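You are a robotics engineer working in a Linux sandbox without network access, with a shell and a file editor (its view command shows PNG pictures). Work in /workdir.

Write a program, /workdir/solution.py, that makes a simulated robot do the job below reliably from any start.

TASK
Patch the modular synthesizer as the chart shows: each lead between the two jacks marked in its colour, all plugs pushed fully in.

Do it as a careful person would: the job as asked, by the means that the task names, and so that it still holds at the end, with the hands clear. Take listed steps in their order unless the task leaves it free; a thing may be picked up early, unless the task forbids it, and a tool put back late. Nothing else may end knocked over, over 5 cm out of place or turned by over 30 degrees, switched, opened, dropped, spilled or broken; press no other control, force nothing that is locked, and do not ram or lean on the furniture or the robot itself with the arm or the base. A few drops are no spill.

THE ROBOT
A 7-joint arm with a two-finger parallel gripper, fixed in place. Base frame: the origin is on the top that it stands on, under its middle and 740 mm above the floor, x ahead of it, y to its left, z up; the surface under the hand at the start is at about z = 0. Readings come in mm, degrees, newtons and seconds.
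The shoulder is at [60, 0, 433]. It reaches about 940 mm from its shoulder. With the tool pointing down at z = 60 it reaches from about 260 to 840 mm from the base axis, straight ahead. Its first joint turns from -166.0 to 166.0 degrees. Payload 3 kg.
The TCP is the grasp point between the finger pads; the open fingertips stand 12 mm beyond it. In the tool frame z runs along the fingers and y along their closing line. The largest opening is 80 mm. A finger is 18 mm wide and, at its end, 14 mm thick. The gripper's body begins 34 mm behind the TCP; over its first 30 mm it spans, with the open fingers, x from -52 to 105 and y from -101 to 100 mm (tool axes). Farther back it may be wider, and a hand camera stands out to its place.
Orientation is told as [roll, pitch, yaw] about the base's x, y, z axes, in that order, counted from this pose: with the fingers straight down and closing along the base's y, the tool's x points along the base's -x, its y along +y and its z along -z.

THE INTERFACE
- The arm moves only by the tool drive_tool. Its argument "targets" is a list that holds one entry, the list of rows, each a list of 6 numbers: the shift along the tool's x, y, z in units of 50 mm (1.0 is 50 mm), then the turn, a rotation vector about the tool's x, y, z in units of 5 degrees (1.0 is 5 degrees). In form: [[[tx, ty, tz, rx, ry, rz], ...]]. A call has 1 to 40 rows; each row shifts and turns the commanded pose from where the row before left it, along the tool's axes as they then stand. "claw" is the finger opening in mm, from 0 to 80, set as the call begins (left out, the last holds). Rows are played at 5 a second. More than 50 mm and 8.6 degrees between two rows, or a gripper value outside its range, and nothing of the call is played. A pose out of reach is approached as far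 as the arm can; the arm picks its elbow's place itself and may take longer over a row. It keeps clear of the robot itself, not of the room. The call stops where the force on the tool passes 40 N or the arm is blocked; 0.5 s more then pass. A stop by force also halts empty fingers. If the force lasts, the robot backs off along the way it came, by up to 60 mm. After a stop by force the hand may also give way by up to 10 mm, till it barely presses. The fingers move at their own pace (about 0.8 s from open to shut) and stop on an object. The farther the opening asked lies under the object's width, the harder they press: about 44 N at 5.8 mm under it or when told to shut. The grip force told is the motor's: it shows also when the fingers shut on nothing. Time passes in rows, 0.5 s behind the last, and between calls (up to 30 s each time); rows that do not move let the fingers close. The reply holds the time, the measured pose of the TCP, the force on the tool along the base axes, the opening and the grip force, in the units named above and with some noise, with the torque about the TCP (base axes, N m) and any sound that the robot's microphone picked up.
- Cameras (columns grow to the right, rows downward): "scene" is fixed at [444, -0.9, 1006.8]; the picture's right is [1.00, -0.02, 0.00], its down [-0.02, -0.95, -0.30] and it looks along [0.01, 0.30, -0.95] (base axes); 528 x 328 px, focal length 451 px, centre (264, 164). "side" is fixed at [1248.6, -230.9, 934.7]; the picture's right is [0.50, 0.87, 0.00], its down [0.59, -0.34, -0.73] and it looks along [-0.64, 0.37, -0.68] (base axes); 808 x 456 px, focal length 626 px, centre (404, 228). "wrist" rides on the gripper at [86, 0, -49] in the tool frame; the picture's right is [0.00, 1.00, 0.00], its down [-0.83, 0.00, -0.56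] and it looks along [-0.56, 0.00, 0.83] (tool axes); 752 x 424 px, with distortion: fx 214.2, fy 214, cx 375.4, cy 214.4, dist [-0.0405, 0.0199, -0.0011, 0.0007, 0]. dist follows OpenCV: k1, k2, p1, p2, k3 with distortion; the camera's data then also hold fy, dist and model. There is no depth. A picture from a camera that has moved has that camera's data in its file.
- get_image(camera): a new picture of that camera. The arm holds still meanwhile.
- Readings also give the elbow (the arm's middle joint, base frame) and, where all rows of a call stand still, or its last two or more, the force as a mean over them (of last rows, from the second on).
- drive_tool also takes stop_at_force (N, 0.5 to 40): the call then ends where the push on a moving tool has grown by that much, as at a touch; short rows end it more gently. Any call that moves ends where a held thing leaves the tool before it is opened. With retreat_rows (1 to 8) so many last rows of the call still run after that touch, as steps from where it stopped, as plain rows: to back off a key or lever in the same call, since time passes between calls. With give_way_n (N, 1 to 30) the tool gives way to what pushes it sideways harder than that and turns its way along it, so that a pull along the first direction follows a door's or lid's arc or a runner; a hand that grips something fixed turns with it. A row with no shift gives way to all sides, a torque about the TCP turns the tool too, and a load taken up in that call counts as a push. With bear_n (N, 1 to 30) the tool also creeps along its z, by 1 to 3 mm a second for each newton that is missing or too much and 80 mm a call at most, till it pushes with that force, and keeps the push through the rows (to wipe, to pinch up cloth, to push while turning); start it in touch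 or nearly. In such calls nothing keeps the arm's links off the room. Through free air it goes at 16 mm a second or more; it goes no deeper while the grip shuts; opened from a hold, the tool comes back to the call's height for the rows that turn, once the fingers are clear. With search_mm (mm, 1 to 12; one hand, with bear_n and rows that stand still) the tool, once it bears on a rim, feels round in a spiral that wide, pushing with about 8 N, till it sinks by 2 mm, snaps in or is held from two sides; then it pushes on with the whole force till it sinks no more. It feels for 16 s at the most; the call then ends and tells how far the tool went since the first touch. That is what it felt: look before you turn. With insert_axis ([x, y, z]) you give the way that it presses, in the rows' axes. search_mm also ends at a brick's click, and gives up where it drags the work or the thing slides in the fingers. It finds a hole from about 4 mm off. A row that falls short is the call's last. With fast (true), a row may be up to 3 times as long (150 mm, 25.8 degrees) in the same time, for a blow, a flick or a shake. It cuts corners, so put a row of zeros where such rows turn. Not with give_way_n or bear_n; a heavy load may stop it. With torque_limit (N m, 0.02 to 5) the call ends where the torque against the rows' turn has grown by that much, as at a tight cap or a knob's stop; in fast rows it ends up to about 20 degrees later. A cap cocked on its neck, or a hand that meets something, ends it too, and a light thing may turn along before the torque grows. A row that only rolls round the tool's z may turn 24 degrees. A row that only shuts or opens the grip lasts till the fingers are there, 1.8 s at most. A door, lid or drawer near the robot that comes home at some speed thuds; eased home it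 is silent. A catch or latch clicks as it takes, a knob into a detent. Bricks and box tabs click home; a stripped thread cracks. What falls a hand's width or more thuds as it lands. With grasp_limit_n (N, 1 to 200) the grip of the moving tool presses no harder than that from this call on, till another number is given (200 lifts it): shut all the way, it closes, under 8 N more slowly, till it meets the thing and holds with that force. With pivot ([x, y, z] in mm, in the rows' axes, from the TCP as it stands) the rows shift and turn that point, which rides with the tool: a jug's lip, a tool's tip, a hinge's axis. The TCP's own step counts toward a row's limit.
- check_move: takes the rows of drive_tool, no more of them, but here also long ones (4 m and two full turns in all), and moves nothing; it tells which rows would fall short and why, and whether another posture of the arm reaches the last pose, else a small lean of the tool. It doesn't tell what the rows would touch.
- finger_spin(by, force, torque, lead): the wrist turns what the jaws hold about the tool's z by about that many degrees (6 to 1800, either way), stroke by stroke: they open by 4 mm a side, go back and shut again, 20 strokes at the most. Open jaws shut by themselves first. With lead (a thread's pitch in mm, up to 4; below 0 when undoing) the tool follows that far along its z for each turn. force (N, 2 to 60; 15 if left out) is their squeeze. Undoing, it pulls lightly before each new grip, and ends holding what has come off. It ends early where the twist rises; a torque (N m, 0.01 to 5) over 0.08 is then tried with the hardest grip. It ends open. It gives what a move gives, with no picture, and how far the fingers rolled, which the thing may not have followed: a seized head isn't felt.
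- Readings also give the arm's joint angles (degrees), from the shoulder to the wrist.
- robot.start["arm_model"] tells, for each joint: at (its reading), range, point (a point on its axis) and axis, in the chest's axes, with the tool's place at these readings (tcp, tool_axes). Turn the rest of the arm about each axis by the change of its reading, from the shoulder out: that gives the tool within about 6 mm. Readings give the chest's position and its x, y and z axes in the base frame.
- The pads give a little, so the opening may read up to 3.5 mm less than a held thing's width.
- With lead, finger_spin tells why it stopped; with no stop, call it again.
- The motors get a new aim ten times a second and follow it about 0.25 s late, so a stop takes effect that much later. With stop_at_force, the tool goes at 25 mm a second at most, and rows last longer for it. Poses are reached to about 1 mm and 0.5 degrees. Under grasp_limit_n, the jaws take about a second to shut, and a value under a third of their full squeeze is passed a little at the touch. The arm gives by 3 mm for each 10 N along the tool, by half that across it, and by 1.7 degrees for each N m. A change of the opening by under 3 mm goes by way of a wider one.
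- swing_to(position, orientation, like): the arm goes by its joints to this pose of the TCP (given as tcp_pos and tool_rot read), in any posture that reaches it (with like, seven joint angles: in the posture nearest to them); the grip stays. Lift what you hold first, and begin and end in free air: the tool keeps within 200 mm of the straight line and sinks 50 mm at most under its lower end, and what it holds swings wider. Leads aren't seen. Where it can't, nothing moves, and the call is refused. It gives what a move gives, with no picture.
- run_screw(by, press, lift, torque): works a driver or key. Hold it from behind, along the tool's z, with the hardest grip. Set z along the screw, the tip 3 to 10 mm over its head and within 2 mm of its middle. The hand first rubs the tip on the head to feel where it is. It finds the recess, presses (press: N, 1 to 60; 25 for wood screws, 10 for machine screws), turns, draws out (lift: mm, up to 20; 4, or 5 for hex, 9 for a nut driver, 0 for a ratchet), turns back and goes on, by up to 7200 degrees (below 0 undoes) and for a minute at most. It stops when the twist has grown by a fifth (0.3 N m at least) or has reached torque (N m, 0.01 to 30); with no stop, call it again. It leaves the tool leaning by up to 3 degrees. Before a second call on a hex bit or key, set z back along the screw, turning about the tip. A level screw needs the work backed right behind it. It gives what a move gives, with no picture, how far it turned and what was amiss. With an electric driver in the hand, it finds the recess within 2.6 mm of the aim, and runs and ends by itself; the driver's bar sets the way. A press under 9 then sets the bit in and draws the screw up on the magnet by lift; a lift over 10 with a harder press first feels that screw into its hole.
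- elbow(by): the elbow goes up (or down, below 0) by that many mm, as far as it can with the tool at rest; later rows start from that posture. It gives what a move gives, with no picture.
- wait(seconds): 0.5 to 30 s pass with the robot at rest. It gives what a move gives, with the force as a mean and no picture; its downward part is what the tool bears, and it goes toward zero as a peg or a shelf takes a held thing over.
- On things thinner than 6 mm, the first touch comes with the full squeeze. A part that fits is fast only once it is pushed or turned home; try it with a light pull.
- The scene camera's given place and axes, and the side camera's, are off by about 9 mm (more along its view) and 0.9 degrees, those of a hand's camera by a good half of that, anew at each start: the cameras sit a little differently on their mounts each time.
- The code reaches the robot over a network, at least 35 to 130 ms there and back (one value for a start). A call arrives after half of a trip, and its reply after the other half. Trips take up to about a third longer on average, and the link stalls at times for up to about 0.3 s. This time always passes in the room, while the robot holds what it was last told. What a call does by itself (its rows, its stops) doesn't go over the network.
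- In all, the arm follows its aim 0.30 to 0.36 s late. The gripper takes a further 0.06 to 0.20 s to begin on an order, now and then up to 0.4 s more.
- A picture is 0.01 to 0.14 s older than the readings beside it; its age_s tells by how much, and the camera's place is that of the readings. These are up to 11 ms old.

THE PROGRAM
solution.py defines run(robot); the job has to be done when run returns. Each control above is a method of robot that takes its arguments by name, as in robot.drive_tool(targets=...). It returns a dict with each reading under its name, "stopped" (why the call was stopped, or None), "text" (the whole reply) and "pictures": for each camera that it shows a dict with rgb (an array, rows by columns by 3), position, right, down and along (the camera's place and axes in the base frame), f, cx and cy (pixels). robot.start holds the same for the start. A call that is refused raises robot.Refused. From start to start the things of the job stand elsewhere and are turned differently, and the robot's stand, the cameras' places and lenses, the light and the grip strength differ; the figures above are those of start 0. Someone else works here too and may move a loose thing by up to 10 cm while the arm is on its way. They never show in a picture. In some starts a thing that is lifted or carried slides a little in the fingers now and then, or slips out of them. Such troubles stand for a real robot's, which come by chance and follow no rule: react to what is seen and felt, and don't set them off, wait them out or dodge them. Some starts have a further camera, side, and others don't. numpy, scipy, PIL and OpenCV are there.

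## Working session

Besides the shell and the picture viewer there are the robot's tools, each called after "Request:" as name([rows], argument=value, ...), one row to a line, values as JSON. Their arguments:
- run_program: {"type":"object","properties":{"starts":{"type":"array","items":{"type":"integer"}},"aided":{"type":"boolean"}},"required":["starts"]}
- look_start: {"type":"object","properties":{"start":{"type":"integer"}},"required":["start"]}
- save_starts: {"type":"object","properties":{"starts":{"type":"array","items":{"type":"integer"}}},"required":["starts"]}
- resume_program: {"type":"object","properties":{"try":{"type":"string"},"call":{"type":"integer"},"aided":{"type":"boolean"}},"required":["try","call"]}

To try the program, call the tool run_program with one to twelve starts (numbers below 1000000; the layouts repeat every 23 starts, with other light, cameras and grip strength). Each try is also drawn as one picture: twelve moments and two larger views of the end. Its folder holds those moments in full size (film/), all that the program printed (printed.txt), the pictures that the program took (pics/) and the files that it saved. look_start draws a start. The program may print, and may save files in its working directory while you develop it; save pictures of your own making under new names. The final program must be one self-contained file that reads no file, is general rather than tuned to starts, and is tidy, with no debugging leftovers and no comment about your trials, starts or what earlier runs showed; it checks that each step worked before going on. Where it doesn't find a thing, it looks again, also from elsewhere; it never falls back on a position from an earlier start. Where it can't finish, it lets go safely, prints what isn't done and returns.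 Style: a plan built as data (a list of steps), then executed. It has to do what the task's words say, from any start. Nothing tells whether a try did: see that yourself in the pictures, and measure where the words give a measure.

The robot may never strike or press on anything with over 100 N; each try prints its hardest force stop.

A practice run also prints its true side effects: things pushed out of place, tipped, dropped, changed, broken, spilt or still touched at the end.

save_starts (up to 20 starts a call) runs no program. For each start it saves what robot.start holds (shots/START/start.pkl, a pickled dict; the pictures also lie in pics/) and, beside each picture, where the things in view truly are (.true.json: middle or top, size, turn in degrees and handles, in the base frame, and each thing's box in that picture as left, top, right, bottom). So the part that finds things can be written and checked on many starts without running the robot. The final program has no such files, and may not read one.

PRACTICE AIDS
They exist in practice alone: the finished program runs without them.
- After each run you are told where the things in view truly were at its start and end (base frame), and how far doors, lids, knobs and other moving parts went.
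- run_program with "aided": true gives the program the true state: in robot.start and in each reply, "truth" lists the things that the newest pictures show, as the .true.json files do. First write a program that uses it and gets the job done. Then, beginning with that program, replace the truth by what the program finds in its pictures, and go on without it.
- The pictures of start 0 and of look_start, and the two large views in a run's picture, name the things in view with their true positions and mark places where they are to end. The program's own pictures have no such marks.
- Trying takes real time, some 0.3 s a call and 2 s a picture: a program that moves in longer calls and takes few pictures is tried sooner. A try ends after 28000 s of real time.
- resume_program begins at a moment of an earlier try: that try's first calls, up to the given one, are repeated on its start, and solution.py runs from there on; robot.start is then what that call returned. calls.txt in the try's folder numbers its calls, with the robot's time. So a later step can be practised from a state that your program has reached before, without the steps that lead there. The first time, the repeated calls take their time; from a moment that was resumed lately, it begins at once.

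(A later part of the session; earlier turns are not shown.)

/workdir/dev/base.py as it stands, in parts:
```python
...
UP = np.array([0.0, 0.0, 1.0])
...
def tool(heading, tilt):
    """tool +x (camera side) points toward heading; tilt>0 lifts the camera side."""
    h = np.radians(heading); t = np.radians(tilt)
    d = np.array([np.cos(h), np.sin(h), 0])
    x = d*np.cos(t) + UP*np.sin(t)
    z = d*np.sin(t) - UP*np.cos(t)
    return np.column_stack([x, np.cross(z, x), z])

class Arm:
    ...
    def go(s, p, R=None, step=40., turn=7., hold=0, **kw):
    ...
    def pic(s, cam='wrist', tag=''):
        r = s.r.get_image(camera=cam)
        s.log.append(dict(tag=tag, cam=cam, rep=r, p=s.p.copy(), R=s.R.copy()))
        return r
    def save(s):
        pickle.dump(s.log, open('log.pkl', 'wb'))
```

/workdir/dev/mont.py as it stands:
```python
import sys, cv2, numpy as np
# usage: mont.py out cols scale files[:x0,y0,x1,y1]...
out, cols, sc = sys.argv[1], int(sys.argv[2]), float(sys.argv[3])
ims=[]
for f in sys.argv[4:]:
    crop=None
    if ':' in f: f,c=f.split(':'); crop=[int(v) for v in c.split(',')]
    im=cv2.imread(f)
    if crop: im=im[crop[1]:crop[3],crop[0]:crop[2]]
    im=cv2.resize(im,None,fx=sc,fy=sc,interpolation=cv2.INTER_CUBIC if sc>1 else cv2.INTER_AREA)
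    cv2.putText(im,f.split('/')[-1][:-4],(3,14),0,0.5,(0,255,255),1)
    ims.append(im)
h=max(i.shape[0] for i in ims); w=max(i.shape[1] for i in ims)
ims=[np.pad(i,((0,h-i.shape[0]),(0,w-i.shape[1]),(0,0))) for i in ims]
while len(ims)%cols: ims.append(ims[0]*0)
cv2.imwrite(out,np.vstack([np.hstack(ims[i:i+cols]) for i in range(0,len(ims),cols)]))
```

View /workdir/v/a.png

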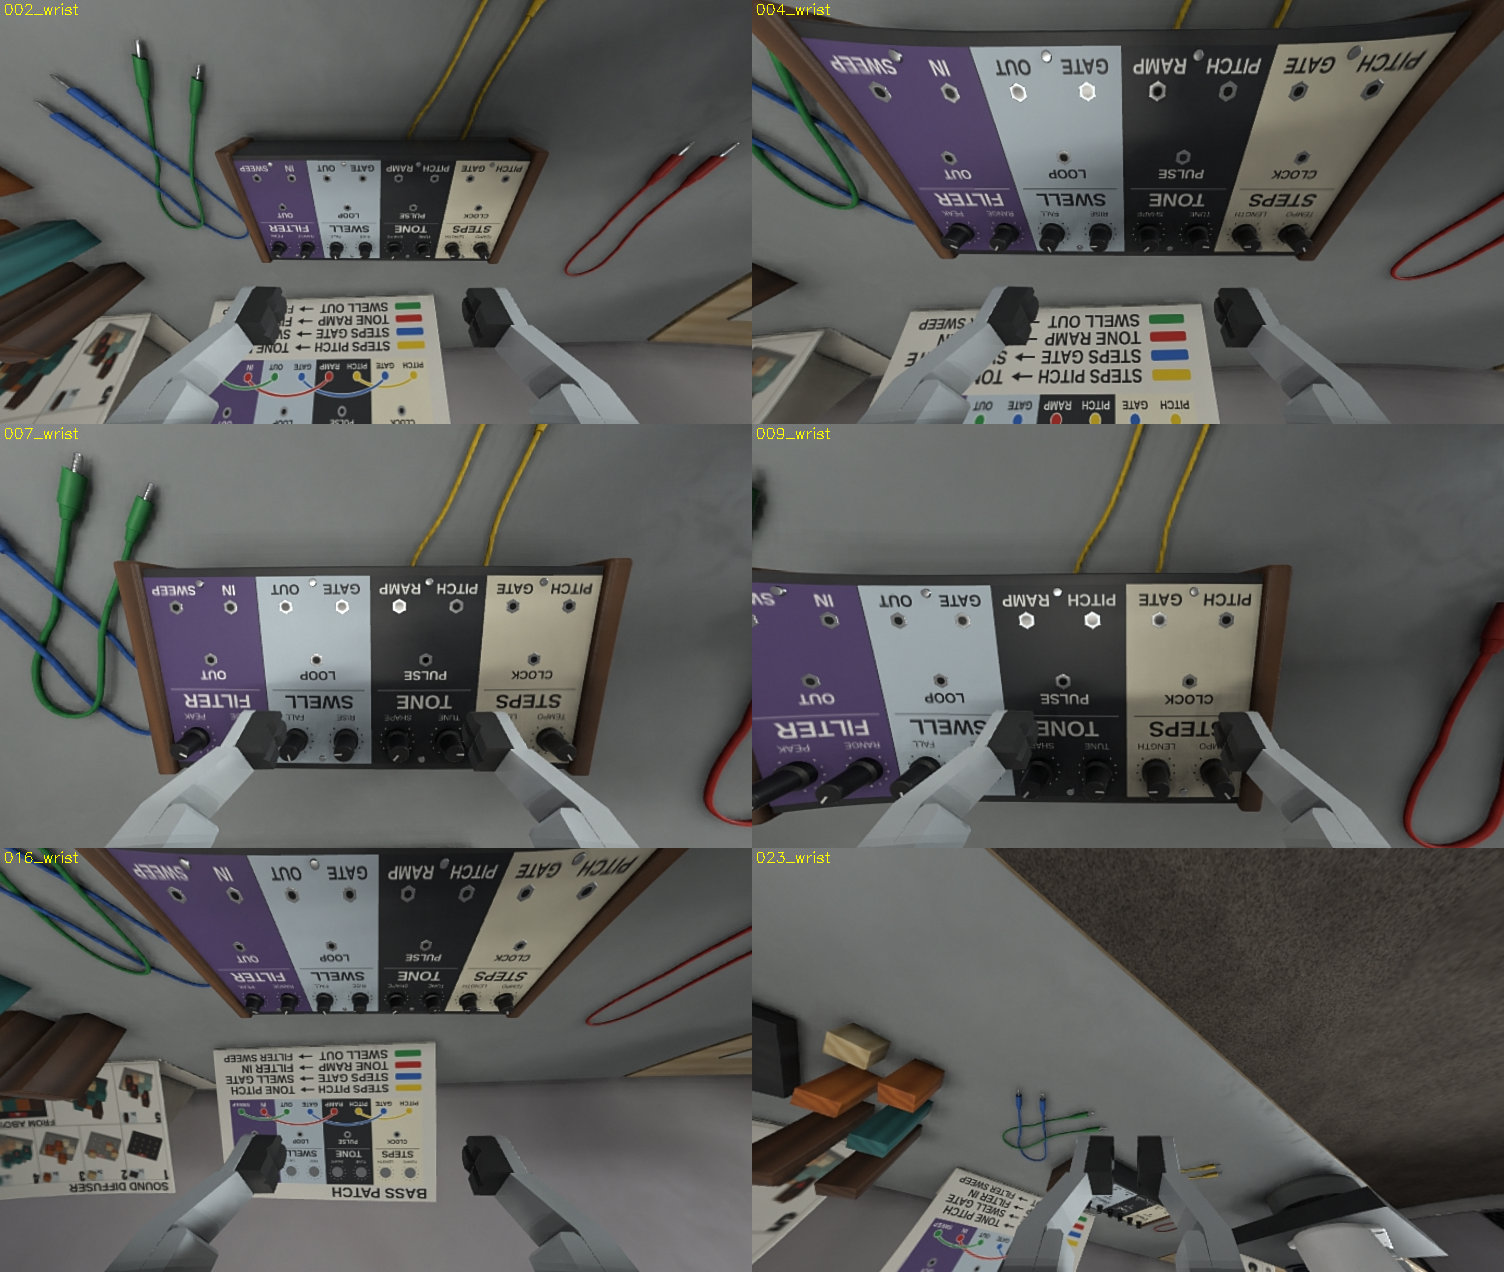

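View /workdir/v/b.png

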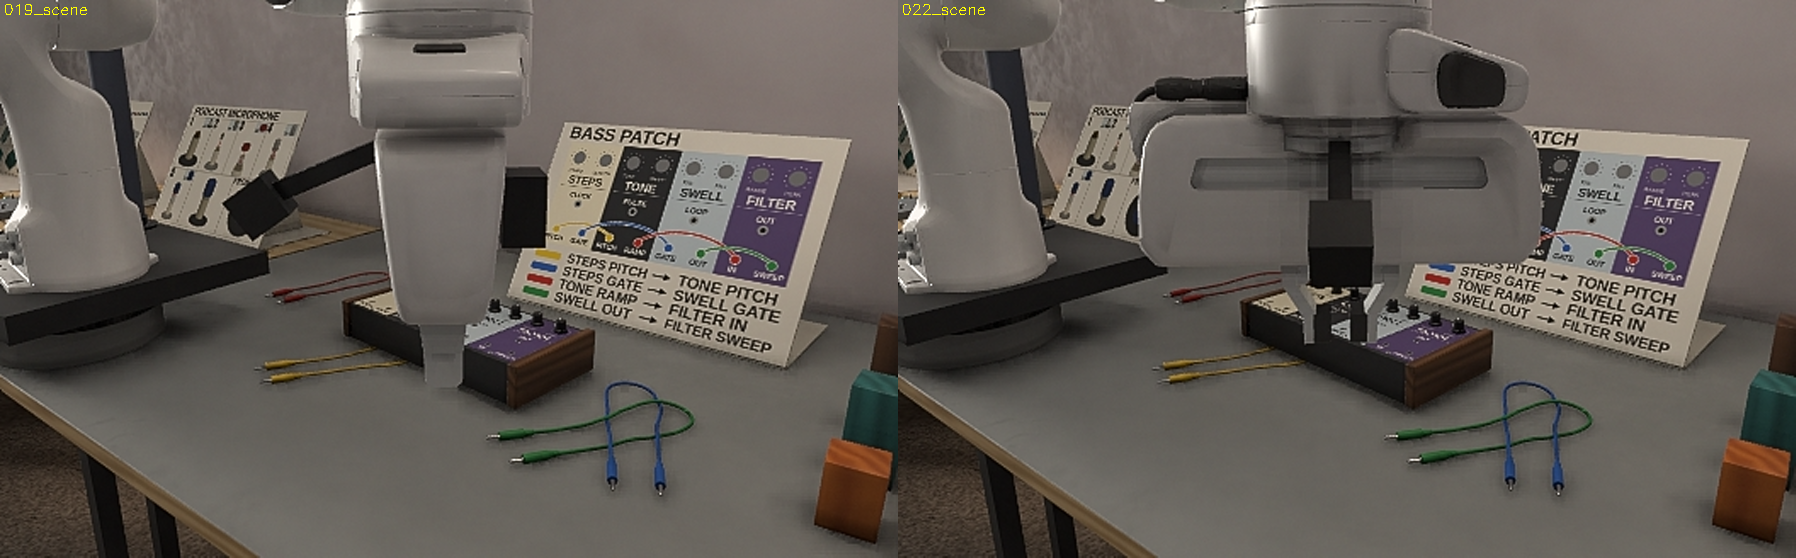

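```bash
cd /workdir; cat > dev/vis0.py <<'EOF'
import sys; sys.path.insert(0,'/workdir/dev')
from base import *
def project(pic, P):
    d = np.asarray(P,float) - pic['position']
    x = d@pic['right']; y = d@pic['down']; z = d@pic['along']
    x = x/z; y = y/z
    if 'dist' in pic:
        k1,k2,p1,p2,k3 = pic['dist']; r2 = x*x+y*y; g = 1+k1*r2+k2*r2*r2+k3*r2**3
        x, y = x*g+2*p1*x*y+p2*(r2+2*x*x), y*g+p1*(r2+2*y*y)+2*p2*x*y
    return np.stack([pic['cx']+pic['f']*x, pic['cy']+pic.get('fy',pic['f'])*y], -1)
def rect(pic, o, u, v, ur, vr, res):
    U,V = np.meshgrid(np.arange(ur[0],ur[1],res), np.arange(vr[0],vr[1],res))
    P = o + U[...,None]*u + V[...,None]*v
    m = project(pic,P).astype(np.float32)
    return cv2.remap(pic['rgb'], m[...,0], m[...,1], cv2.INTER_CUBIC)
def grid(im, ur, vr, res, step=10):
    im=im.copy()
    for a in range(int(np.ceil(ur[0]/step))*step, int(ur[1]), step):
        for b in range(int(np.ceil(vr[0]/step))*step, int(vr[1]), step):
            cv2.circle(im,(int((a-ur[0])/res),int((b-vr[0])/res)),2 if a%50==0 and b%50==0 else 1,(255,0,0) if a%50==0 or b%50==0 else (0,255,0),-1)
    return im
EOF
python3 -c "
exec(open('dev/vis0.py').read())
L=pickle.load(open('runs/003_start2/log.pkl','rb'))
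H=[l for l in L if l['tag']=='hand']
l=H[0]; pic=l['rep']['pictures']['scene']
a=grid(rect(pic,l['p'],l['R'][:,0],l['R'][:,2],(-70,120),(-160,30),0.25),(-70,120),(-160,30),0.25)
l=H[1]; pic=l['rep']['pictures']['scene']
b=grid(rect(pic,l['p'],l['R'][:,1],l['R'][:,2],(-115,115),(-160,30),0.25),(-115,115),(-160,30),0.25)
cv2.imwrite('v/a.png',np.clip(np.hstack([a,b])[:,:,::-1]*1.5,0,255))
for l in L:
    if l['cam']=='wrist':
        p=l['rep']['pictures']['wrist']; print(np.round(l['R'].T@(p['position']-l['p']),2), np.round(l['R'].T@p['right'],4),np.round(l['R'].T@p['along'],4),p['age_s'], p['f'],p['cx'],p['cy'],p['dist'])
"
```

```text
[ 8.631e+01  8.000e-02 -4.910e+01] [5.0000e-04 1.0001e+00 3.0000e-04] [-5.621e-01  1.000e-04  8.271e-01] 0.023 214.2 375.4 214.4 [-0.0405  0.0199 -0.0011  0.0007  0.    ]
[ 86.11   0.34 -49.05] [ 8.e-04  1.e+00 -5.e-04] [-0.5627  0.0009  0.8267] 0.043 214.2 375.4 214.4 [-0.0405  0.0199 -0.0011  0.0007  0.    ]
[ 86.28   0.47 -49.14] [ 7.0000e-04  1.0001e+00 -3.0000e-04] [-5.626e-01  6.000e-04  8.266e-01] 0.041 214.2 375.4 214.4 [-0.0405  0.0199 -0.0011  0.0007  0.    ]
[ 86.18   0.18 -49.08] [ 4.000e-04  9.999e-01 -4.000e-04] [-5.621e-01  6.000e-04  8.270e-01] 0.017 214.2 375.4 214.4 [-0.0405  0.0199 -0.0011  0.0007  0.    ]
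[ 86.32  -0.31 -49.23] [-6.0e-04  1.0e+00 -1.7e-03] [-0.5627  0.001   0.8266] 0.017 214.2 375.4 214.4 [-0.0405  0.0199 -0.0011  0.0007  0.    ]
[ 86.07   0.47 -49.13] [ 7.e-04  1.e+00 -0.e+00] [-5.633e-01  4.000e-04  8.263e-01] 0.031 214.2 375.4 214.4 [-0.0405  0.0199 -0.0011  0.0007  0.    ]
[ 86.01   0.36 -49.2 ] [-0.     1.    -0.001] [-5.616e-01  8.000e-04  8.275e-01] 0.022 214.2 375.4 214.4 [-0.0405  0.0199 -0.0011  0.0007  0.    ]
[ 86.21  -0.32 -49.05] [ 8.0000e-04  1.0001e+00 -1.0000e-03] [-0.5621  0.0012  0.8271] 0.031 214.2 375.4 214.4 [-0.0405  0.0199 -0.0011  0.0007  0.    ]
[ 85.87   0.26 -49.75] [-6.e-04  1.e+00 -0.e+00] [-5.625e-01 -2.000e-04  8.269e-01] 0.024 214.2 375.4 214.4 [-0.0405  0.0199 -0.0011  0.0007  0.    ][ WARN:0@0.523] global loadsave.cpp:1063 imwrite_ Unsupported depth image for selected encoder is fallbacked to CV_8U.
```

View /workdir/v/a.png

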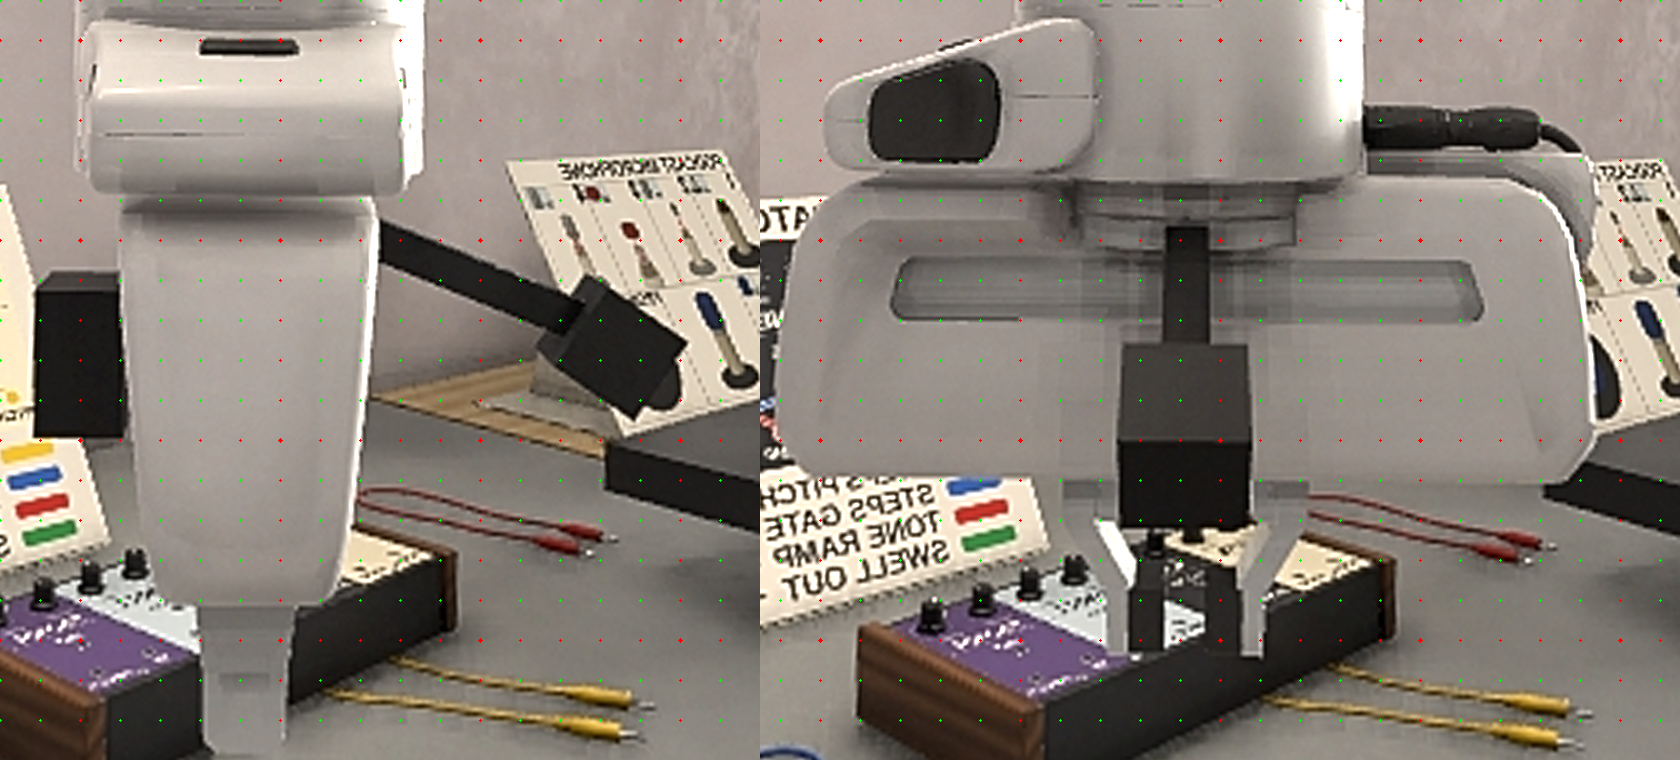

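```bash
cd /workdir; python3 -c "
exec(open('dev/vis0.py').read())
L=pickle.load(open('runs/003_start2/log.pkl','rb'))
S=[l['rep']['pictures']['wrist'] for l in L if l['tag']=='synth']
a=np.radians(-6); u=np.array([np.cos(a),np.sin(a),0]); v=np.array([np.sin(a),-np.cos(a),0])
ims=[grid(rect(p,np.array([450,282,50.]),u,v,(-165,165),(-85,85),0.4),(-165,165),(-85,85),0.4) for p in [S[1],S[2],S[4],S[6]]]
cv2.imwrite('v/a.png',np.vstack([np.hstack(ims[:2]),np.hstack(ims[2:])])[:,:,::-1])
"
```

```text
(no output)
```

View /workdir/v/a.png

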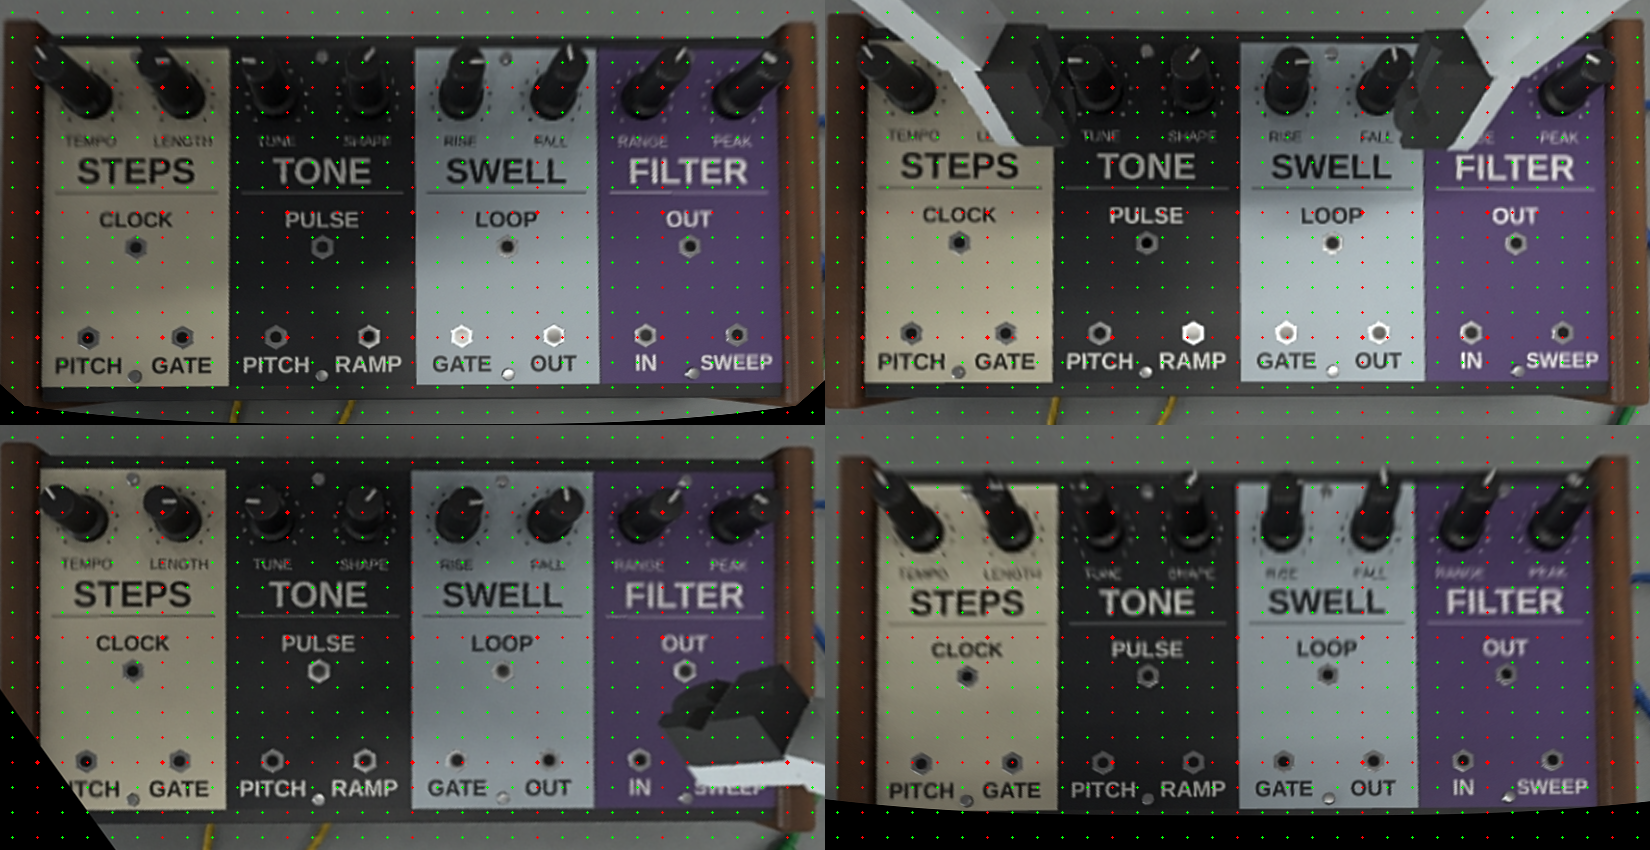

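```bash
cd /workdir; cat > dev/cal0.py <<'EOF'
exec(open('/workdir/dev/vis0.py').read())
from scipy.optimize import least_squares
def corrected(pic, m):
    A = np.column_stack([pic['right'],pic['down'],pic['along']])
    U,_,Vt=np.linalg.svd(A); A=U@Vt
    B = A@Rot.from_rotvec(m[3:6],degrees=True).as_matrix()
    q=dict(pic); q.update(position=pic['position']+A@m[:3], right=B[:,0],down=B[:,1],along=B[:,2])
    if len(m)>6: q.update(f=pic['f']*(1+m[6]/100),fy=pic['fy']*(1+m[6]/100),cx=pic['cx']+m[7],cy=pic['cy']+m[8])
    return q
def rays(pic, px):
    K=np.array([[pic['f'],0,pic['cx']],[0,pic.get('fy',pic['f']),pic['cy']],[0,0,1.]])
    n=cv2.undistortPointsIter(np.asarray(px,float).reshape(-1,1,2),K,np.asarray(pic.get('dist',np.zeros(5)),float),None,None,(3,30,1e-8)).reshape(-1,2)
    return n[:,:1]*pic['right']+n[:,1:]*pic['down']+pic['along']
def onplane(pic,px,z):
    d=rays(pic,px); return pic['position']+d*((z-pic['position'][2])/d[:,2:])
def calibrate(S, c, yaw, nm=6):
    a=np.radians(yaw); u=np.array([np.cos(a),np.sin(a),0]); v=np.array([np.sin(a),-np.cos(a),0])
    m=np.zeros(nm); z=50.; res=.4
    spots=[((i-3.5)*35.56,58) for i in range(8)]+[((i-1.5)*71.12,2) for i in range(4)]+[((i-1.5)*71.12+d,-16) for i in range(4) for d in (-12,12)]
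    for it in range(4):
        o=np.array([*c,z]); C=[corrected(p,m) for p in S]; obs=[]
        sr=8 if it==0 else 2
        for k,(x,y) in enumerate(spots):
            ctr=o+x*u+y*v
            g=lambda p,w,h: cv2.cvtColor(rect(p,ctr,u,v,(-w,w+.01),(-h,h+.01),res),cv2.COLOR_RGB2GRAY).astype(np.float32)
            T=g(C[1],12,4.8)
            for i,p in enumerate(C):
                r=cv2.matchTemplate(g(p,12+sr,4.8+sr),T,cv2.TM_CCOEFF_NORMED)
                _,mx,_,(j,l)=cv2.minMaxLoc(r)
                if mx<.75 or min(j,l)==0 or max(j,l)==len(r)-1: continue
                dx=.5*(r[l,j-1]-r[l,j+1])/(r[l,j-1]-2*mx+r[l,j+1]); dy=.5*(r[l-1,j]-r[l+1,j])/(r[l-1,j]-2*mx+r[l+1,j])
                obs.append((k,i,*project(p,ctr+((j+dx)*res-sr)*u+((l+dy)*res-sr)*v)))
        obs=np.array(obs); K=obs[:,0].astype(int); I=obs[:,1].astype(int)
        def f(w):
            P=np.zeros((len(obs),3))
            for i,p in enumerate(S):
                if (I==i).any(): P[I==i]=onplane(corrected(p,w[1:]),obs[I==i,2:],w[0])
            M=np.array([P[K==k].mean(0) for k in K])
            return np.r_[(P-M)[:,:2].ravel()/.2, w[1:4]/4, w[4:7]/.5, w[7:]/2]
        s=least_squares(f,np.r_[z,m],loss='soft_l1'); z=s.x[0]; m=s.x[1:]
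        print(len(obs),np.round(s.x,2),'rms',np.sqrt(np.mean(s.fun[:-nm]**2))*.2, np.round(np.sqrt(np.diag(np.linalg.inv(s.jac.T@s.jac))),2))
    e=s.fun[:-nm].reshape(-1,2)*.2
    for i in range(len(S)): print(i,(I==i).sum(),np.round(e[I==i].mean(0),2),np.round(e[I==i].std(0),2))
    return m,z
if __name__=='__main__':
    L=pickle.load(open('runs/003_start2/log.pkl','rb'))
    S=[l['rep']['pictures']['wrist'] for l in L if l['tag']=='synth']
    calibrate(S,(450,282),-6,9)
    m,z=calibrate(S,(450,282),-6)
    a=np.radians(-6); u=np.array([np.cos(a),np.sin(a),0]); v=np.array([np.sin(a),-np.cos(a),0])
    ims=[rect(corrected(p,m),np.array([450,282,z]),u,v,(-165,165),(-85,85),0.2) for p in S]
    cv2.imwrite('v/a.png',grid(np.median(ims,0).astype(np.uint8),(-165,165),(-85,85),0.2)[:,:,::-1])
EOF
python3 dev/cal0.py
```

```text
138 [53.17  1.08 -0.08  5.06 -0.36 -0.52 -0.18  0.25 -0.97 -1.03] rms 0.0933914750142636 [0.1  0.11 0.09 0.2  0.05 0.04 0.02 0.13 0.17 0.18]
136 [53.15  1.1  -0.14  4.97 -0.36 -0.51 -0.18  0.32 -0.91 -1.1 ] rms 0.08839924727607805 [0.1  0.11 0.09 0.19 0.05 0.03 0.02 0.13 0.16 0.18]
136 [53.14  1.1  -0.15  4.98 -0.36 -0.51 -0.18  0.31 -0.92 -1.1 ] rms 0.08791150432289284 [0.1  0.11 0.09 0.19 0.05 0.03 0.02 0.13 0.16 0.18]
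136 [53.14  1.1  -0.14  4.98 -0.37 -0.51 -0.18  0.31 -0.92 -1.09] rms 0.08810933353275131 [0.1  0.11 0.09 0.19 0.05 0.03 0.02 0.13 0.16 0.18]
0 20 [0.03 0.01] [0.06 0.09]
1 20 [0.16 0.  ] [0.06 0.04]
2 20 [-0.1  -0.04] [0.06 0.04]
3 18 [-0.03  0.02] [0.11 0.02]
4 18 [ 0.05 -0.02] [0.04 0.05]
5 20 [0.01 0.01] [0.06 0.03]
6 20 [-0.11  0.01] [0.08 0.05]
138 [52.96  1.42  0.06  5.2  -0.56 -0.38 -0.16] rms 0.14414255967898407 [0.09 0.09 0.1  0.07 0.03 0.03 0.03]
136 [ 5.291e+01  1.440e+00  5.000e-02  5.220e+00 -5.600e-01 -3.900e-01
 -1.600e-01] rms 0.14594224829609584 [0.09 0.09 0.1  0.07 0.03 0.03 0.03]
136 [ 5.291e+01  1.440e+00  5.000e-02  5.220e+00 -5.600e-01 -3.900e-01
 -1.600e-01] rms 0.14594337788389225 [0.09 0.09 0.1  0.07 0.03 0.03 0.03]
136 [ 5.291e+01  1.440e+00  5.000e-02  5.220e+00 -5.600e-01 -3.900e-01
 -1.600e-01] rms 0.14598892299700483 [0.09 0.09 0.1  0.07 0.03 0.03 0.03]
0 20 [ 0.16 -0.13] [0.06 0.09]
1 20 [0.05 0.07] [0.06 0.07]
2 20 [-0.14 -0.02] [0.15 0.11]
3 18 [0.01 0.06] [0.13 0.05]
4 18 [ 0.1  -0.06] [0.13 0.1 ]
5 20 [-0.03 -0.02] [0.1  0.09]
6 20 [-0.13  0.09] [0.16 0.2 ]
```

View /workdir/v/a.png

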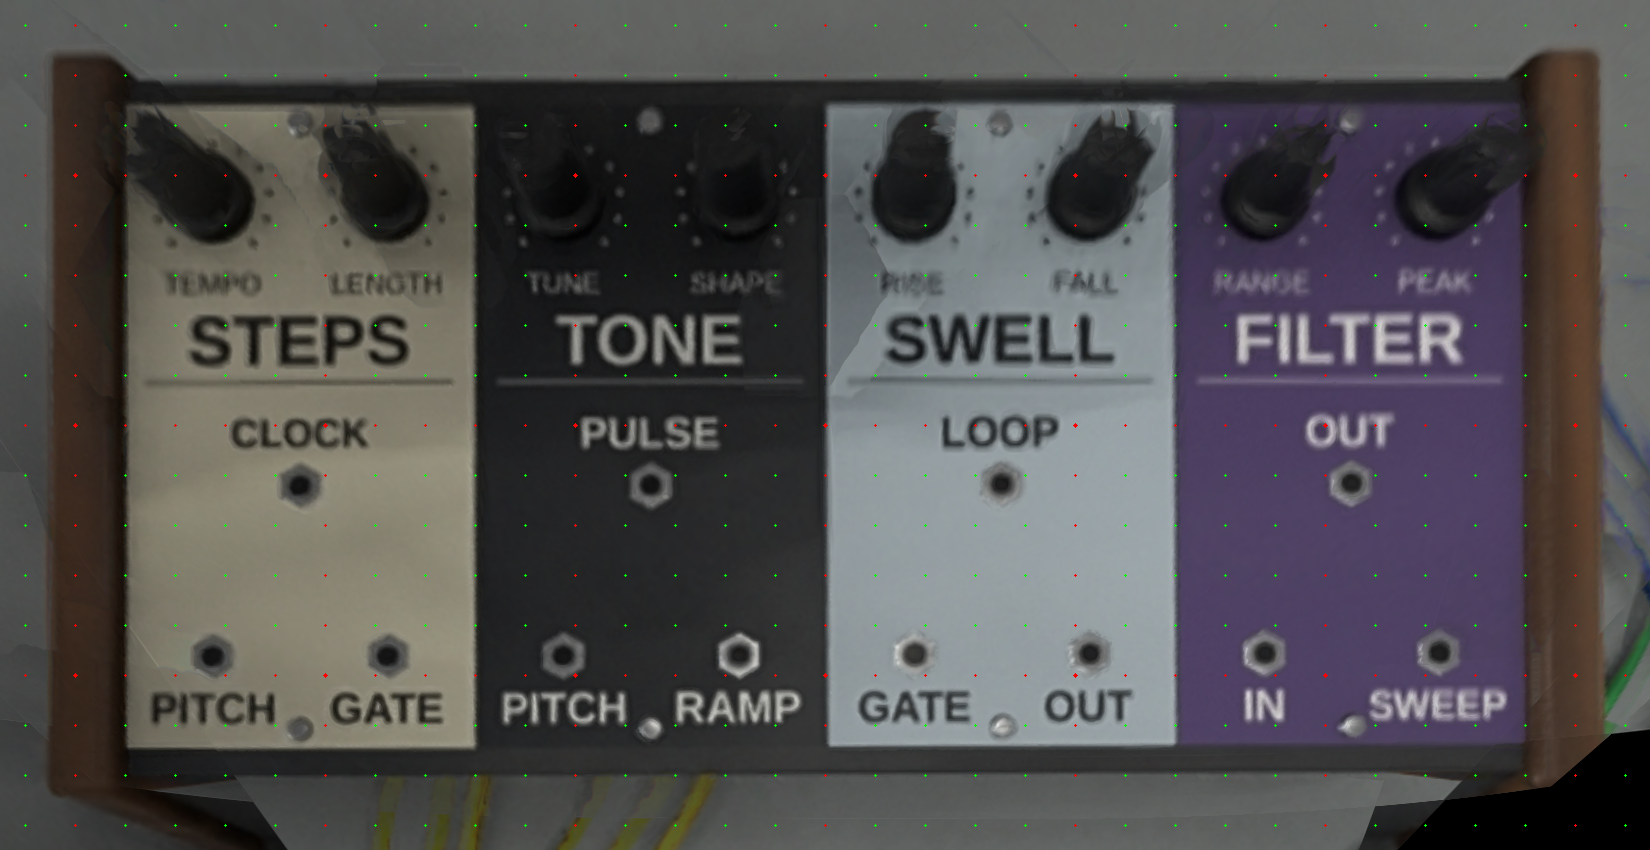

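```bash
cd /workdir; cat > dev/e2.py <<'EOF'
def plugs(rep, col):
    return [(t['centre'], t['yaw'], t['tilt']) for t in rep.get('truth', []) if t['name'] == col+' plug']
def run(robot):
    a = Arm(robot)
    c = np.array([620., 145, 5]); h = 232.; d = np.array([np.cos(np.radians(h)), np.sin(np.radians(h)), 0])
    R = tool(h, 43)
    g = c - 5*d; g[2] = 15.5
    a.go([500, 200, 250], tool(h, 20), claw=26)
    a.go(g + 50*UP, R, hold=2); a.pic(tag='above')
    a.go(g + 12*UP, R, hold=2); a.pic(tag='above')
    a.go(g - 4*UP, R, step=1.5, stop_at_force=2.5); print(a.rep['text'])
    a.go(a.p + .7*UP, R, hold=1)
    a.go(a.p, R, hold=5, claw=0); print(plugs(a.pic(tag='held'), 'green')); a.pic('scene')
    a.go(g + 110*UP, R, step=15); print(plugs(a.pic(tag='held'), 'green')); a.pic('scene')
    an = np.radians(-5.85); u = np.array([np.cos(an), np.sin(an), 0]); v = np.array([np.sin(an), -np.cos(an), 0])
    J = np.array([450.2, 282, 55]) + (5-3.5)*35*u + 46*v
    R2 = tool(-95.85, -47)
    off = R.T @ (c + 25*d - g)
    print('tip in tool', off)
    a.go(J + 40*UP - R2@off, R2, step=15, turn=5); print(plugs(a.pic(tag='held'), 'green')); a.pic('scene')
    a.go(J + 5*UP - R2@off, R2, step=10, hold=2); a.go(J + 5*UP - R2@off, R2, step=10, hold=2); print(plugs(a.pic(tag='held'), 'green'), J); a.pic('scene'); a.pic('side')
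    a.save()
EOF
cat dev/base.py dev/e2.py > solution.py
```

```text
(no output)
```

Request:
run_program(starts=[2], aided=true)

```text
start 2: the program ran to its end; ended at 21 s after 21 calls; force stops 1, the hardest at 40 N; side effects: none; picture: runs/004_start2/film.png
truly, at the start (base frame, mm): yellow patch lead middle [370.0, 196.0, 2.0]; yellow plug middle [299.0, 103.0, 5.0], turned 152.0 degrees; yellow plug middle [334.0, 84.0, 5.0], turned 152.0 degrees; blue patch lead middle [699.0, 260.0, 4.0]; blue plug middle [732.0, 147.0, 5.0], turned -152.0 degrees; blue plug middle [769.0, 166.0, 5.0], turned -155.0 degrees; red patch lead middle [114.0, 393.0, 2.0]; red plug middle [73.0, 283.0, 5.0], turned 169.0 degrees; red plug middle [113.0, 276.0, 5.0], turned 169.0 degrees; green patch lead middle [701.0, 234.0, 4.0]; green plug middle [620.0, 145.0, 5.0], turned 142.0 degrees; green plug middle [661.0, 126.0, 5.0], turned 147.0 degrees; modular synthesizer middle [450.0, 282.0, 34.0], turned -6.0 degrees
truly, at the end (base frame, mm): yellow patch lead middle [370.0, 196.0, 2.0]; yellow plug middle [299.0, 103.0, 5.0], turned 152.0 degrees; yellow plug middle [334.0, 84.0, 5.0], turned 152.0 degrees; blue patch lead middle [699.0, 260.0, 4.0]; blue plug middle [732.0, 147.0, 5.0], turned -152.0 degrees; blue plug middle [769.0, 166.0, 5.0], turned -155.0 degrees; red patch lead middle [114.0, 393.0, 2.0]; red plug middle [73.0, 283.0, 5.0], turned 169.0 degrees; red plug middle [113.0, 276.0, 5.0], turned 169.0 degrees; green patch lead middle [701.0, 234.0, 4.0]; green plug middle [620.0, 145.0, 5.0], turned 142.0 degrees; green plug middle [661.0, 126.0, 5.0], turned 147.0 degrees; modular synthesizer middle [450.0, 282.0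, 34.0], turned -6.0 degrees; patch chart middle [585.0, 589.0, 133.0], turned -2.0 degrees; orange block middle [910.0, 212.0, 30.0], turned 5.0 degrees; teal block middle [910.0, 302.0, 45.0], turned -1.0 degrees
8 0.1 q [35.0, 63.7, -18.1, 77.6, -4.3, 77.9, -28.1] 
t 6.4 go [623.1 148.9  27.5] err [-1.  -0.2 12.9] [0.04 0.06 0.33] F [0.4, -0.2, 2.3] w 25.8 0.1 q [34.4, 67.1, -17.4, 75.2, -4.3, 77.1, -28.1] stopped in row 3: the force on the tool passed its limit at 40 N (the readings are from after the stop); the commanded pose is now the measured one
t 7.5 go [623.1 148.9  11.5] err [-1.  -0.1 29. ] [0.13 0.17 0.4 ] F [-0.8, 0.4, 1.1] w 25.8 0.1 q [34.3, 67.1, -17.3, 75.2, -4.4, 77.0, -28.2] stopped in row 3: the force on the tool changed by as much as was asked; the commanded pose now lies on the row's line, as far along as the tool got
clock: 7.5
tcp_pos: [622.1, 148.8, 40.5]
tool_rot: [0.3, 43.0, 52.6]
wrist_force: [-0.8, 0.4, 1.1]
wrist_torque: [0.09, 0.03, -0.02]
grip_width: 25.8
finger_force: 0.1
joint angles: [34.3, 67.1, -17.3, 75.2, -4.4, 77.0, -28.2]
elbow: [338.5, 160.9, 485.5]
joints allow a turn about the tool's z of: [170.0, -200.0]
chest position: [0.1, 0.0, 432.9]
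chest axes: [[1.0, 0.0, 0.0], [0.0, 1.0, 0.0], [0.0, 0.0, 1.0]]
stops so far: 1, the hardest at 40 N
stopped in row 3: the force on the tool changed by as much as was asked; the commanded pose now lies on the row's line, as far along as the tool got
t 8.6 go [622.1 148.8  41.2] err [0.2 0.  0.2] [-0.3  -0.23 -0.06] F [0.5, -0.5, -0.9] w 25.8 0.0 q [34.5, 67.1, -17.5, 75.2, -4.3, 77.2, -27.6] 
t 10.5 go [622.3 148.8  41.4] err [ 0.1 -0.1 -0.1] [ 0.09  0.12 -0.14] F [-0.2, 0.9, 0.4] w 0.0 34.1 q [34.2, 67.1, -17.3, 75.0, -4.2, 77.4, -28.0] 
[([620.0, 145.0, 5.0], 142.0, 90), ([661.0, 126.0, 5.0], 147.0, 90)]
t 12.5 go [623.1 148.9 125.5] err [-0.8  0.1 -0.4] [ 0.17  0.05 -0.04] F [-0.1, 0.5, 0.1] w 0.0 34.1 q [35.6, 56.1, -18.3, 82.0, -6.0, 81.1, -29.1] 
[([620.0, 145.0, 5.0], 142.0, 90), ([661.0, 126.0, 5.0], 147.0, 90)]
tip in tool [1.47796283e+01 8.24730902e-14 2.81391647e+01]
t 17.1 go [496.7 220.4 125. ] err [0.2 0.1 0.3] [-0.34 -0.38  0.11] F [-0.6, -0.3, 0.0] w 0.0 34.3 q [-46.5, 58.0, 60.4, 140.8, 40.6, -1.3, -129.5] 
[([620.0, 145.0, 5.0], 142.0, 90), ([661.0, 126.0, 5.0], 147.0, 90)]
t 19.1 go [496.7 220.4  90. ] err [-0.9 -0.6 -0.9] [0.21 0.05 0.22] F [-0.4, -0.5, 0.7] w 0.0 33.9 q [-44.9, 64.1, 56.8, 137.9, 38.0, -2.9, -131.6] 
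t 20.4 go [496.7 220.4  90. ] err [0.1 0.2 0.1] [0.21 0.05 0.22] F [0.2, 0.6, 0.1] w 0.0 34.3 q [-44.8, 63.9, 56.8, 137.9, 38.0, -2.8, -131.4] 
[([620.0, 145.0, 5.0], 142.0, 90), ([661.0, 126.0, 5.0], 147.0, 90)] [497.73806248 230.88852755  55.        ]
```

```bash
cd /workdir; P=runs/004_start2/pics; ls $P/*.png | tr '\n' ' '; python3 dev/mont.py v/a.png 2 1.5 $(ls $P/*scene.png | sed -n '2p;5p')
```

```text
runs/004_start2/pics/000_scene.png runs/004_start2/pics/000_side.png runs/004_start2/pics/000_wrist.png runs/004_start2/pics/004_wrist.png runs/004_start2/pics/006_wrist.png runs/004_start2/pics/011_wrist.png runs/004_start2/pics/012_scene.png runs/004_start2/pics/014_wrist.png runs/004_start2/pics/015_scene.png runs/004_start2/pics/017_wrist.png runs/004_start2/pics/018_scene.png runs/004_start2/pics/021_wrist.png runs/004_start2/pics/022_scene.png runs/004_start2/pics/023_side.png 
```

View /workdir/v/a.png

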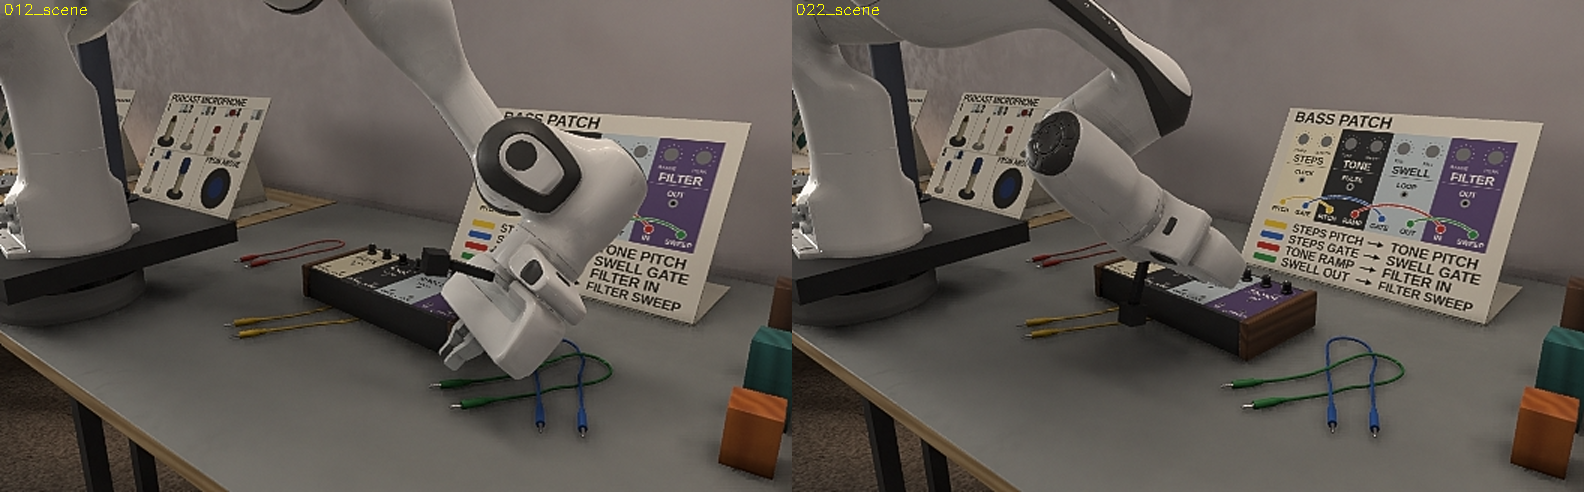

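```bash
cd /workdir; sed -i 's/np.array(\[620., 145, 5\]); h = 232./np.array([635., 112, 5]); h = -72./; s/np.radians(-5.85)/np.radians(11)/; s/\[450.2, 282, 55\]/[444., 323, 55]/; s/tool(-95.85, -47)/tool(-79, -47)/; s/; print(a.rep\[.text.\])//' dev/e2.py; echo "    print('.'*1500)" >> dev/e2.py; cat dev/base.py dev/e2.py > solution.py
```

```text
(no output)
```

Request:
run_program(starts=[5], aided=true)

```text
start 5: the program ran to its end; ended at 24 s after 21 calls; force stops 0; side effects: patch green b is still touched; picture: runs/005_start5/film.png
truly, at the start (base frame, mm): yellow patch lead middle [331.0, 238.0, 2.0]; yellow plug middle [261.0, 144.0, 5.0], turned 153.0 degrees; yellow plug middle [297.0, 126.0, 5.0], turned 153.0 degrees; blue patch lead middle [741.0, 242.0, 2.0]; blue plug middle [753.0, 125.0, 5.0], turned -165.0 degrees; blue plug middle [791.0, 135.0, 5.0], turned -165.0 degrees; red patch lead middle [165.0, 340.0, 2.0]; red plug middle [122.0, 231.0, 5.0], turned 168.0 degrees; red plug middle [161.0, 222.0, 5.0], turned 168.0 degrees; green patch lead middle [619.0, 217.0, 2.0]; green plug middle [597.0, 100.0, 5.0], turned -162.0 degrees; green plug middle [635.0, 112.0, 5.0], turned -162.0 degrees; modular synthesizer middle [444.0, 323.0, 34.0], turned 11.0 degrees; patch chart middle [483.0, 564.0, 133.0], turned -3.0 degrees
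truly, at the end (base frame, mm): yellow patch lead middle [331.0, 238.0, 2.0]; yellow plug middle [261.0, 144.0, 5.0], turned 153.0 degrees; yellow plug middle [297.0, 126.0, 5.0], turned 153.0 degrees; blue patch lead middle [741.0, 242.0, 2.0]; blue plug middle [753.0, 125.0, 5.0], turned -165.0 degrees; blue plug middle [791.0, 135.0, 5.0], turned -165.0 degrees; red patch lead middle [165.0, 340.0, 2.0]; red plug middle [122.0, 231.0, 5.0], turned 168.0 degrees; red plug middle [161.0, 222.0, 5.0], turned 168.0 degrees; green patch lead middle [582.0, 259.0, 63.0]; green plug middle [583.0, 112.0, 5.0], turned -3.0 degrees; green plug middle [505.0, 289.0, 85.0], turned -167.0 degrees; modular synthesizer middle [444.0, 323.0, 34.0], turned 11.0 degrees; patch chart middle [483.0, 564.0, 133.0], turned -3.0 degrees; teal block middle [910.0, 302.0, 45.0], turned -1.0 degrees; orange block middle [910.0, 212.0, 30.0], turned 5.0 degrees
, 38.2, -39.8] 
[([597.0, 100.0, 5.0], -162.0, 90), ([635.0, 112.0, 5.0], -162.0, 90)]
t 15.6 go [633.5 116.8 125.5] err [-0.4  0.3 -0.1] [-0.21  0.01  0.03] F [0.3, 0.3, 1.0] w 7.8 37.0 q [38.0, 42.3, -18.6, 111.6, -47.7, 43.4, -44.6] 
[([594.0, 99.0, 5.0], -162.0, 90), ([634.0, 113.0, 114.0], -162.0, 91)]
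tip in tool [ 1.47796283e+01 -5.86915062e-15  2.81391647e+01]
t 20.2 go [506.3 277.6 125. ] err [-0.5 -0.2  0. ] [ 0.08 -0.4  -0.04] F [0.0, 0.7, -0.7] w 7.9 37.1 q [-38.8, 59.4, 54.9, 133.1, 6.2, 12.7, -106.2] 
[([581.0, 110.0, 5.0], -2.0, 90), ([503.0, 288.0, 121.0], -167.0, 1)]
t 22.2 go [506.3 277.6  90. ] err [-0.4 -0.3  0.2] [-0.22  0.1   0.15] F [0.6, -0.7, -0.4] w 7.9 37.0 q [-36.0, 63.5, 51.3, 130.1, 4.8, 11.7, -107.5] 
t 23.4 go [506.3 277.6  90. ] err [ 0.8  0.2 -1.1] [0.27 0.19 0.05] F [-0.1, 0.0, 0.2] w 7.9 37.4 q [-36.3, 64.2, 51.4, 129.6, 4.7, 12.0, -107.8] 
[([583.0, 112.0, 5.0], -3.0, 90), ([505.0, 289.0, 85.0], -167.0, 1)] [504.31264092 287.86262182  55.        ]
............................................................................................................................................................................................................................................................................................................................................................................................................................................................................................................................................................................................................................................................................................................................................................................................................................................................................................................................................................................................................................................................................................................................................................................................................................................................................................................................................................................................................................................................................................................................................................
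```

```bash
cd /workdir; R=runs/005_start5; P=$R/pics; head -6 $R/printed.txt | cut -c1-250; W=($(ls $P/*wrist.png)); python3 dev/mont.py v/a.png 3 2 ${W[2]}:230,160,530,400 ${W[3]}:230,160,530,400 ${W[4]}:230,160,530,400 ${W[5]}:230,160,530,400 ${W[6]}:230,160,530,400 $(ls $P/*side.png | tail -1):250,120,550,360
```

```text
t 3.9 go [500. 200. 250.] err [-0.7  0.6 -0.5] [ 0.03 -0.09  0.13] F [0.3, -0.6, -0.4] w 26.4 0.1 q [35.5, 9.0, -6.6, 137.0, -28.8, 41.7, -56.2] 
t 6.3 go [633.5 116.8  65.5] err [0.6 0.5 1.7] [ 0.24 -0.08 -0.26] F [-0.4, -0.5, 0.2] w 26.4 0.1 q [37.8, 50.7, -18.7, 107.2, -47.1, 39.9, -41.7] 
t 7.7 go [633.5 116.8  27.5] err [-0.2 -1.2  0.3] [-0.38  0.18  0.23] F [-0.3, 0.6, 0.3] w 26.4 0.1 q [37.4, 56.6, -18.4, 103.5, -47.6, 38.5, -40.0] 
t 10.3 go [633.5 116.8  11.5] err [-0.1 -1.   3.8] [-0.24 -0.23  0.24] F [-1.0, 0.3, 0.4] w 26.4 0.2 q [37.4, 58.5, -18.5, 102.3, -47.9, 37.8, -38.8] stopped in row 10: the force on the tool changed by as much as was asked; the commanded pose now lie
t 11.4 go [633.4 115.8  16. ] err [0.2 0.1 0.3] [ 0.33 -0.05 -0.26] F [0.2, 0.6, 0.5] w 26.4 0.1 q [37.0, 58.2, -18.2, 102.4, -47.4, 37.8, -39.1] 
t 13.2 go [633.6 115.9  16.3] err [0. 0. 0.] [ 0.19  0.37 -0.27] F [-0.6, -0.9, -0.8] w 7.8 37.4 q [36.7, 58.3, -17.9, 102.2, -47.1, 38.2, -39.8] 
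```

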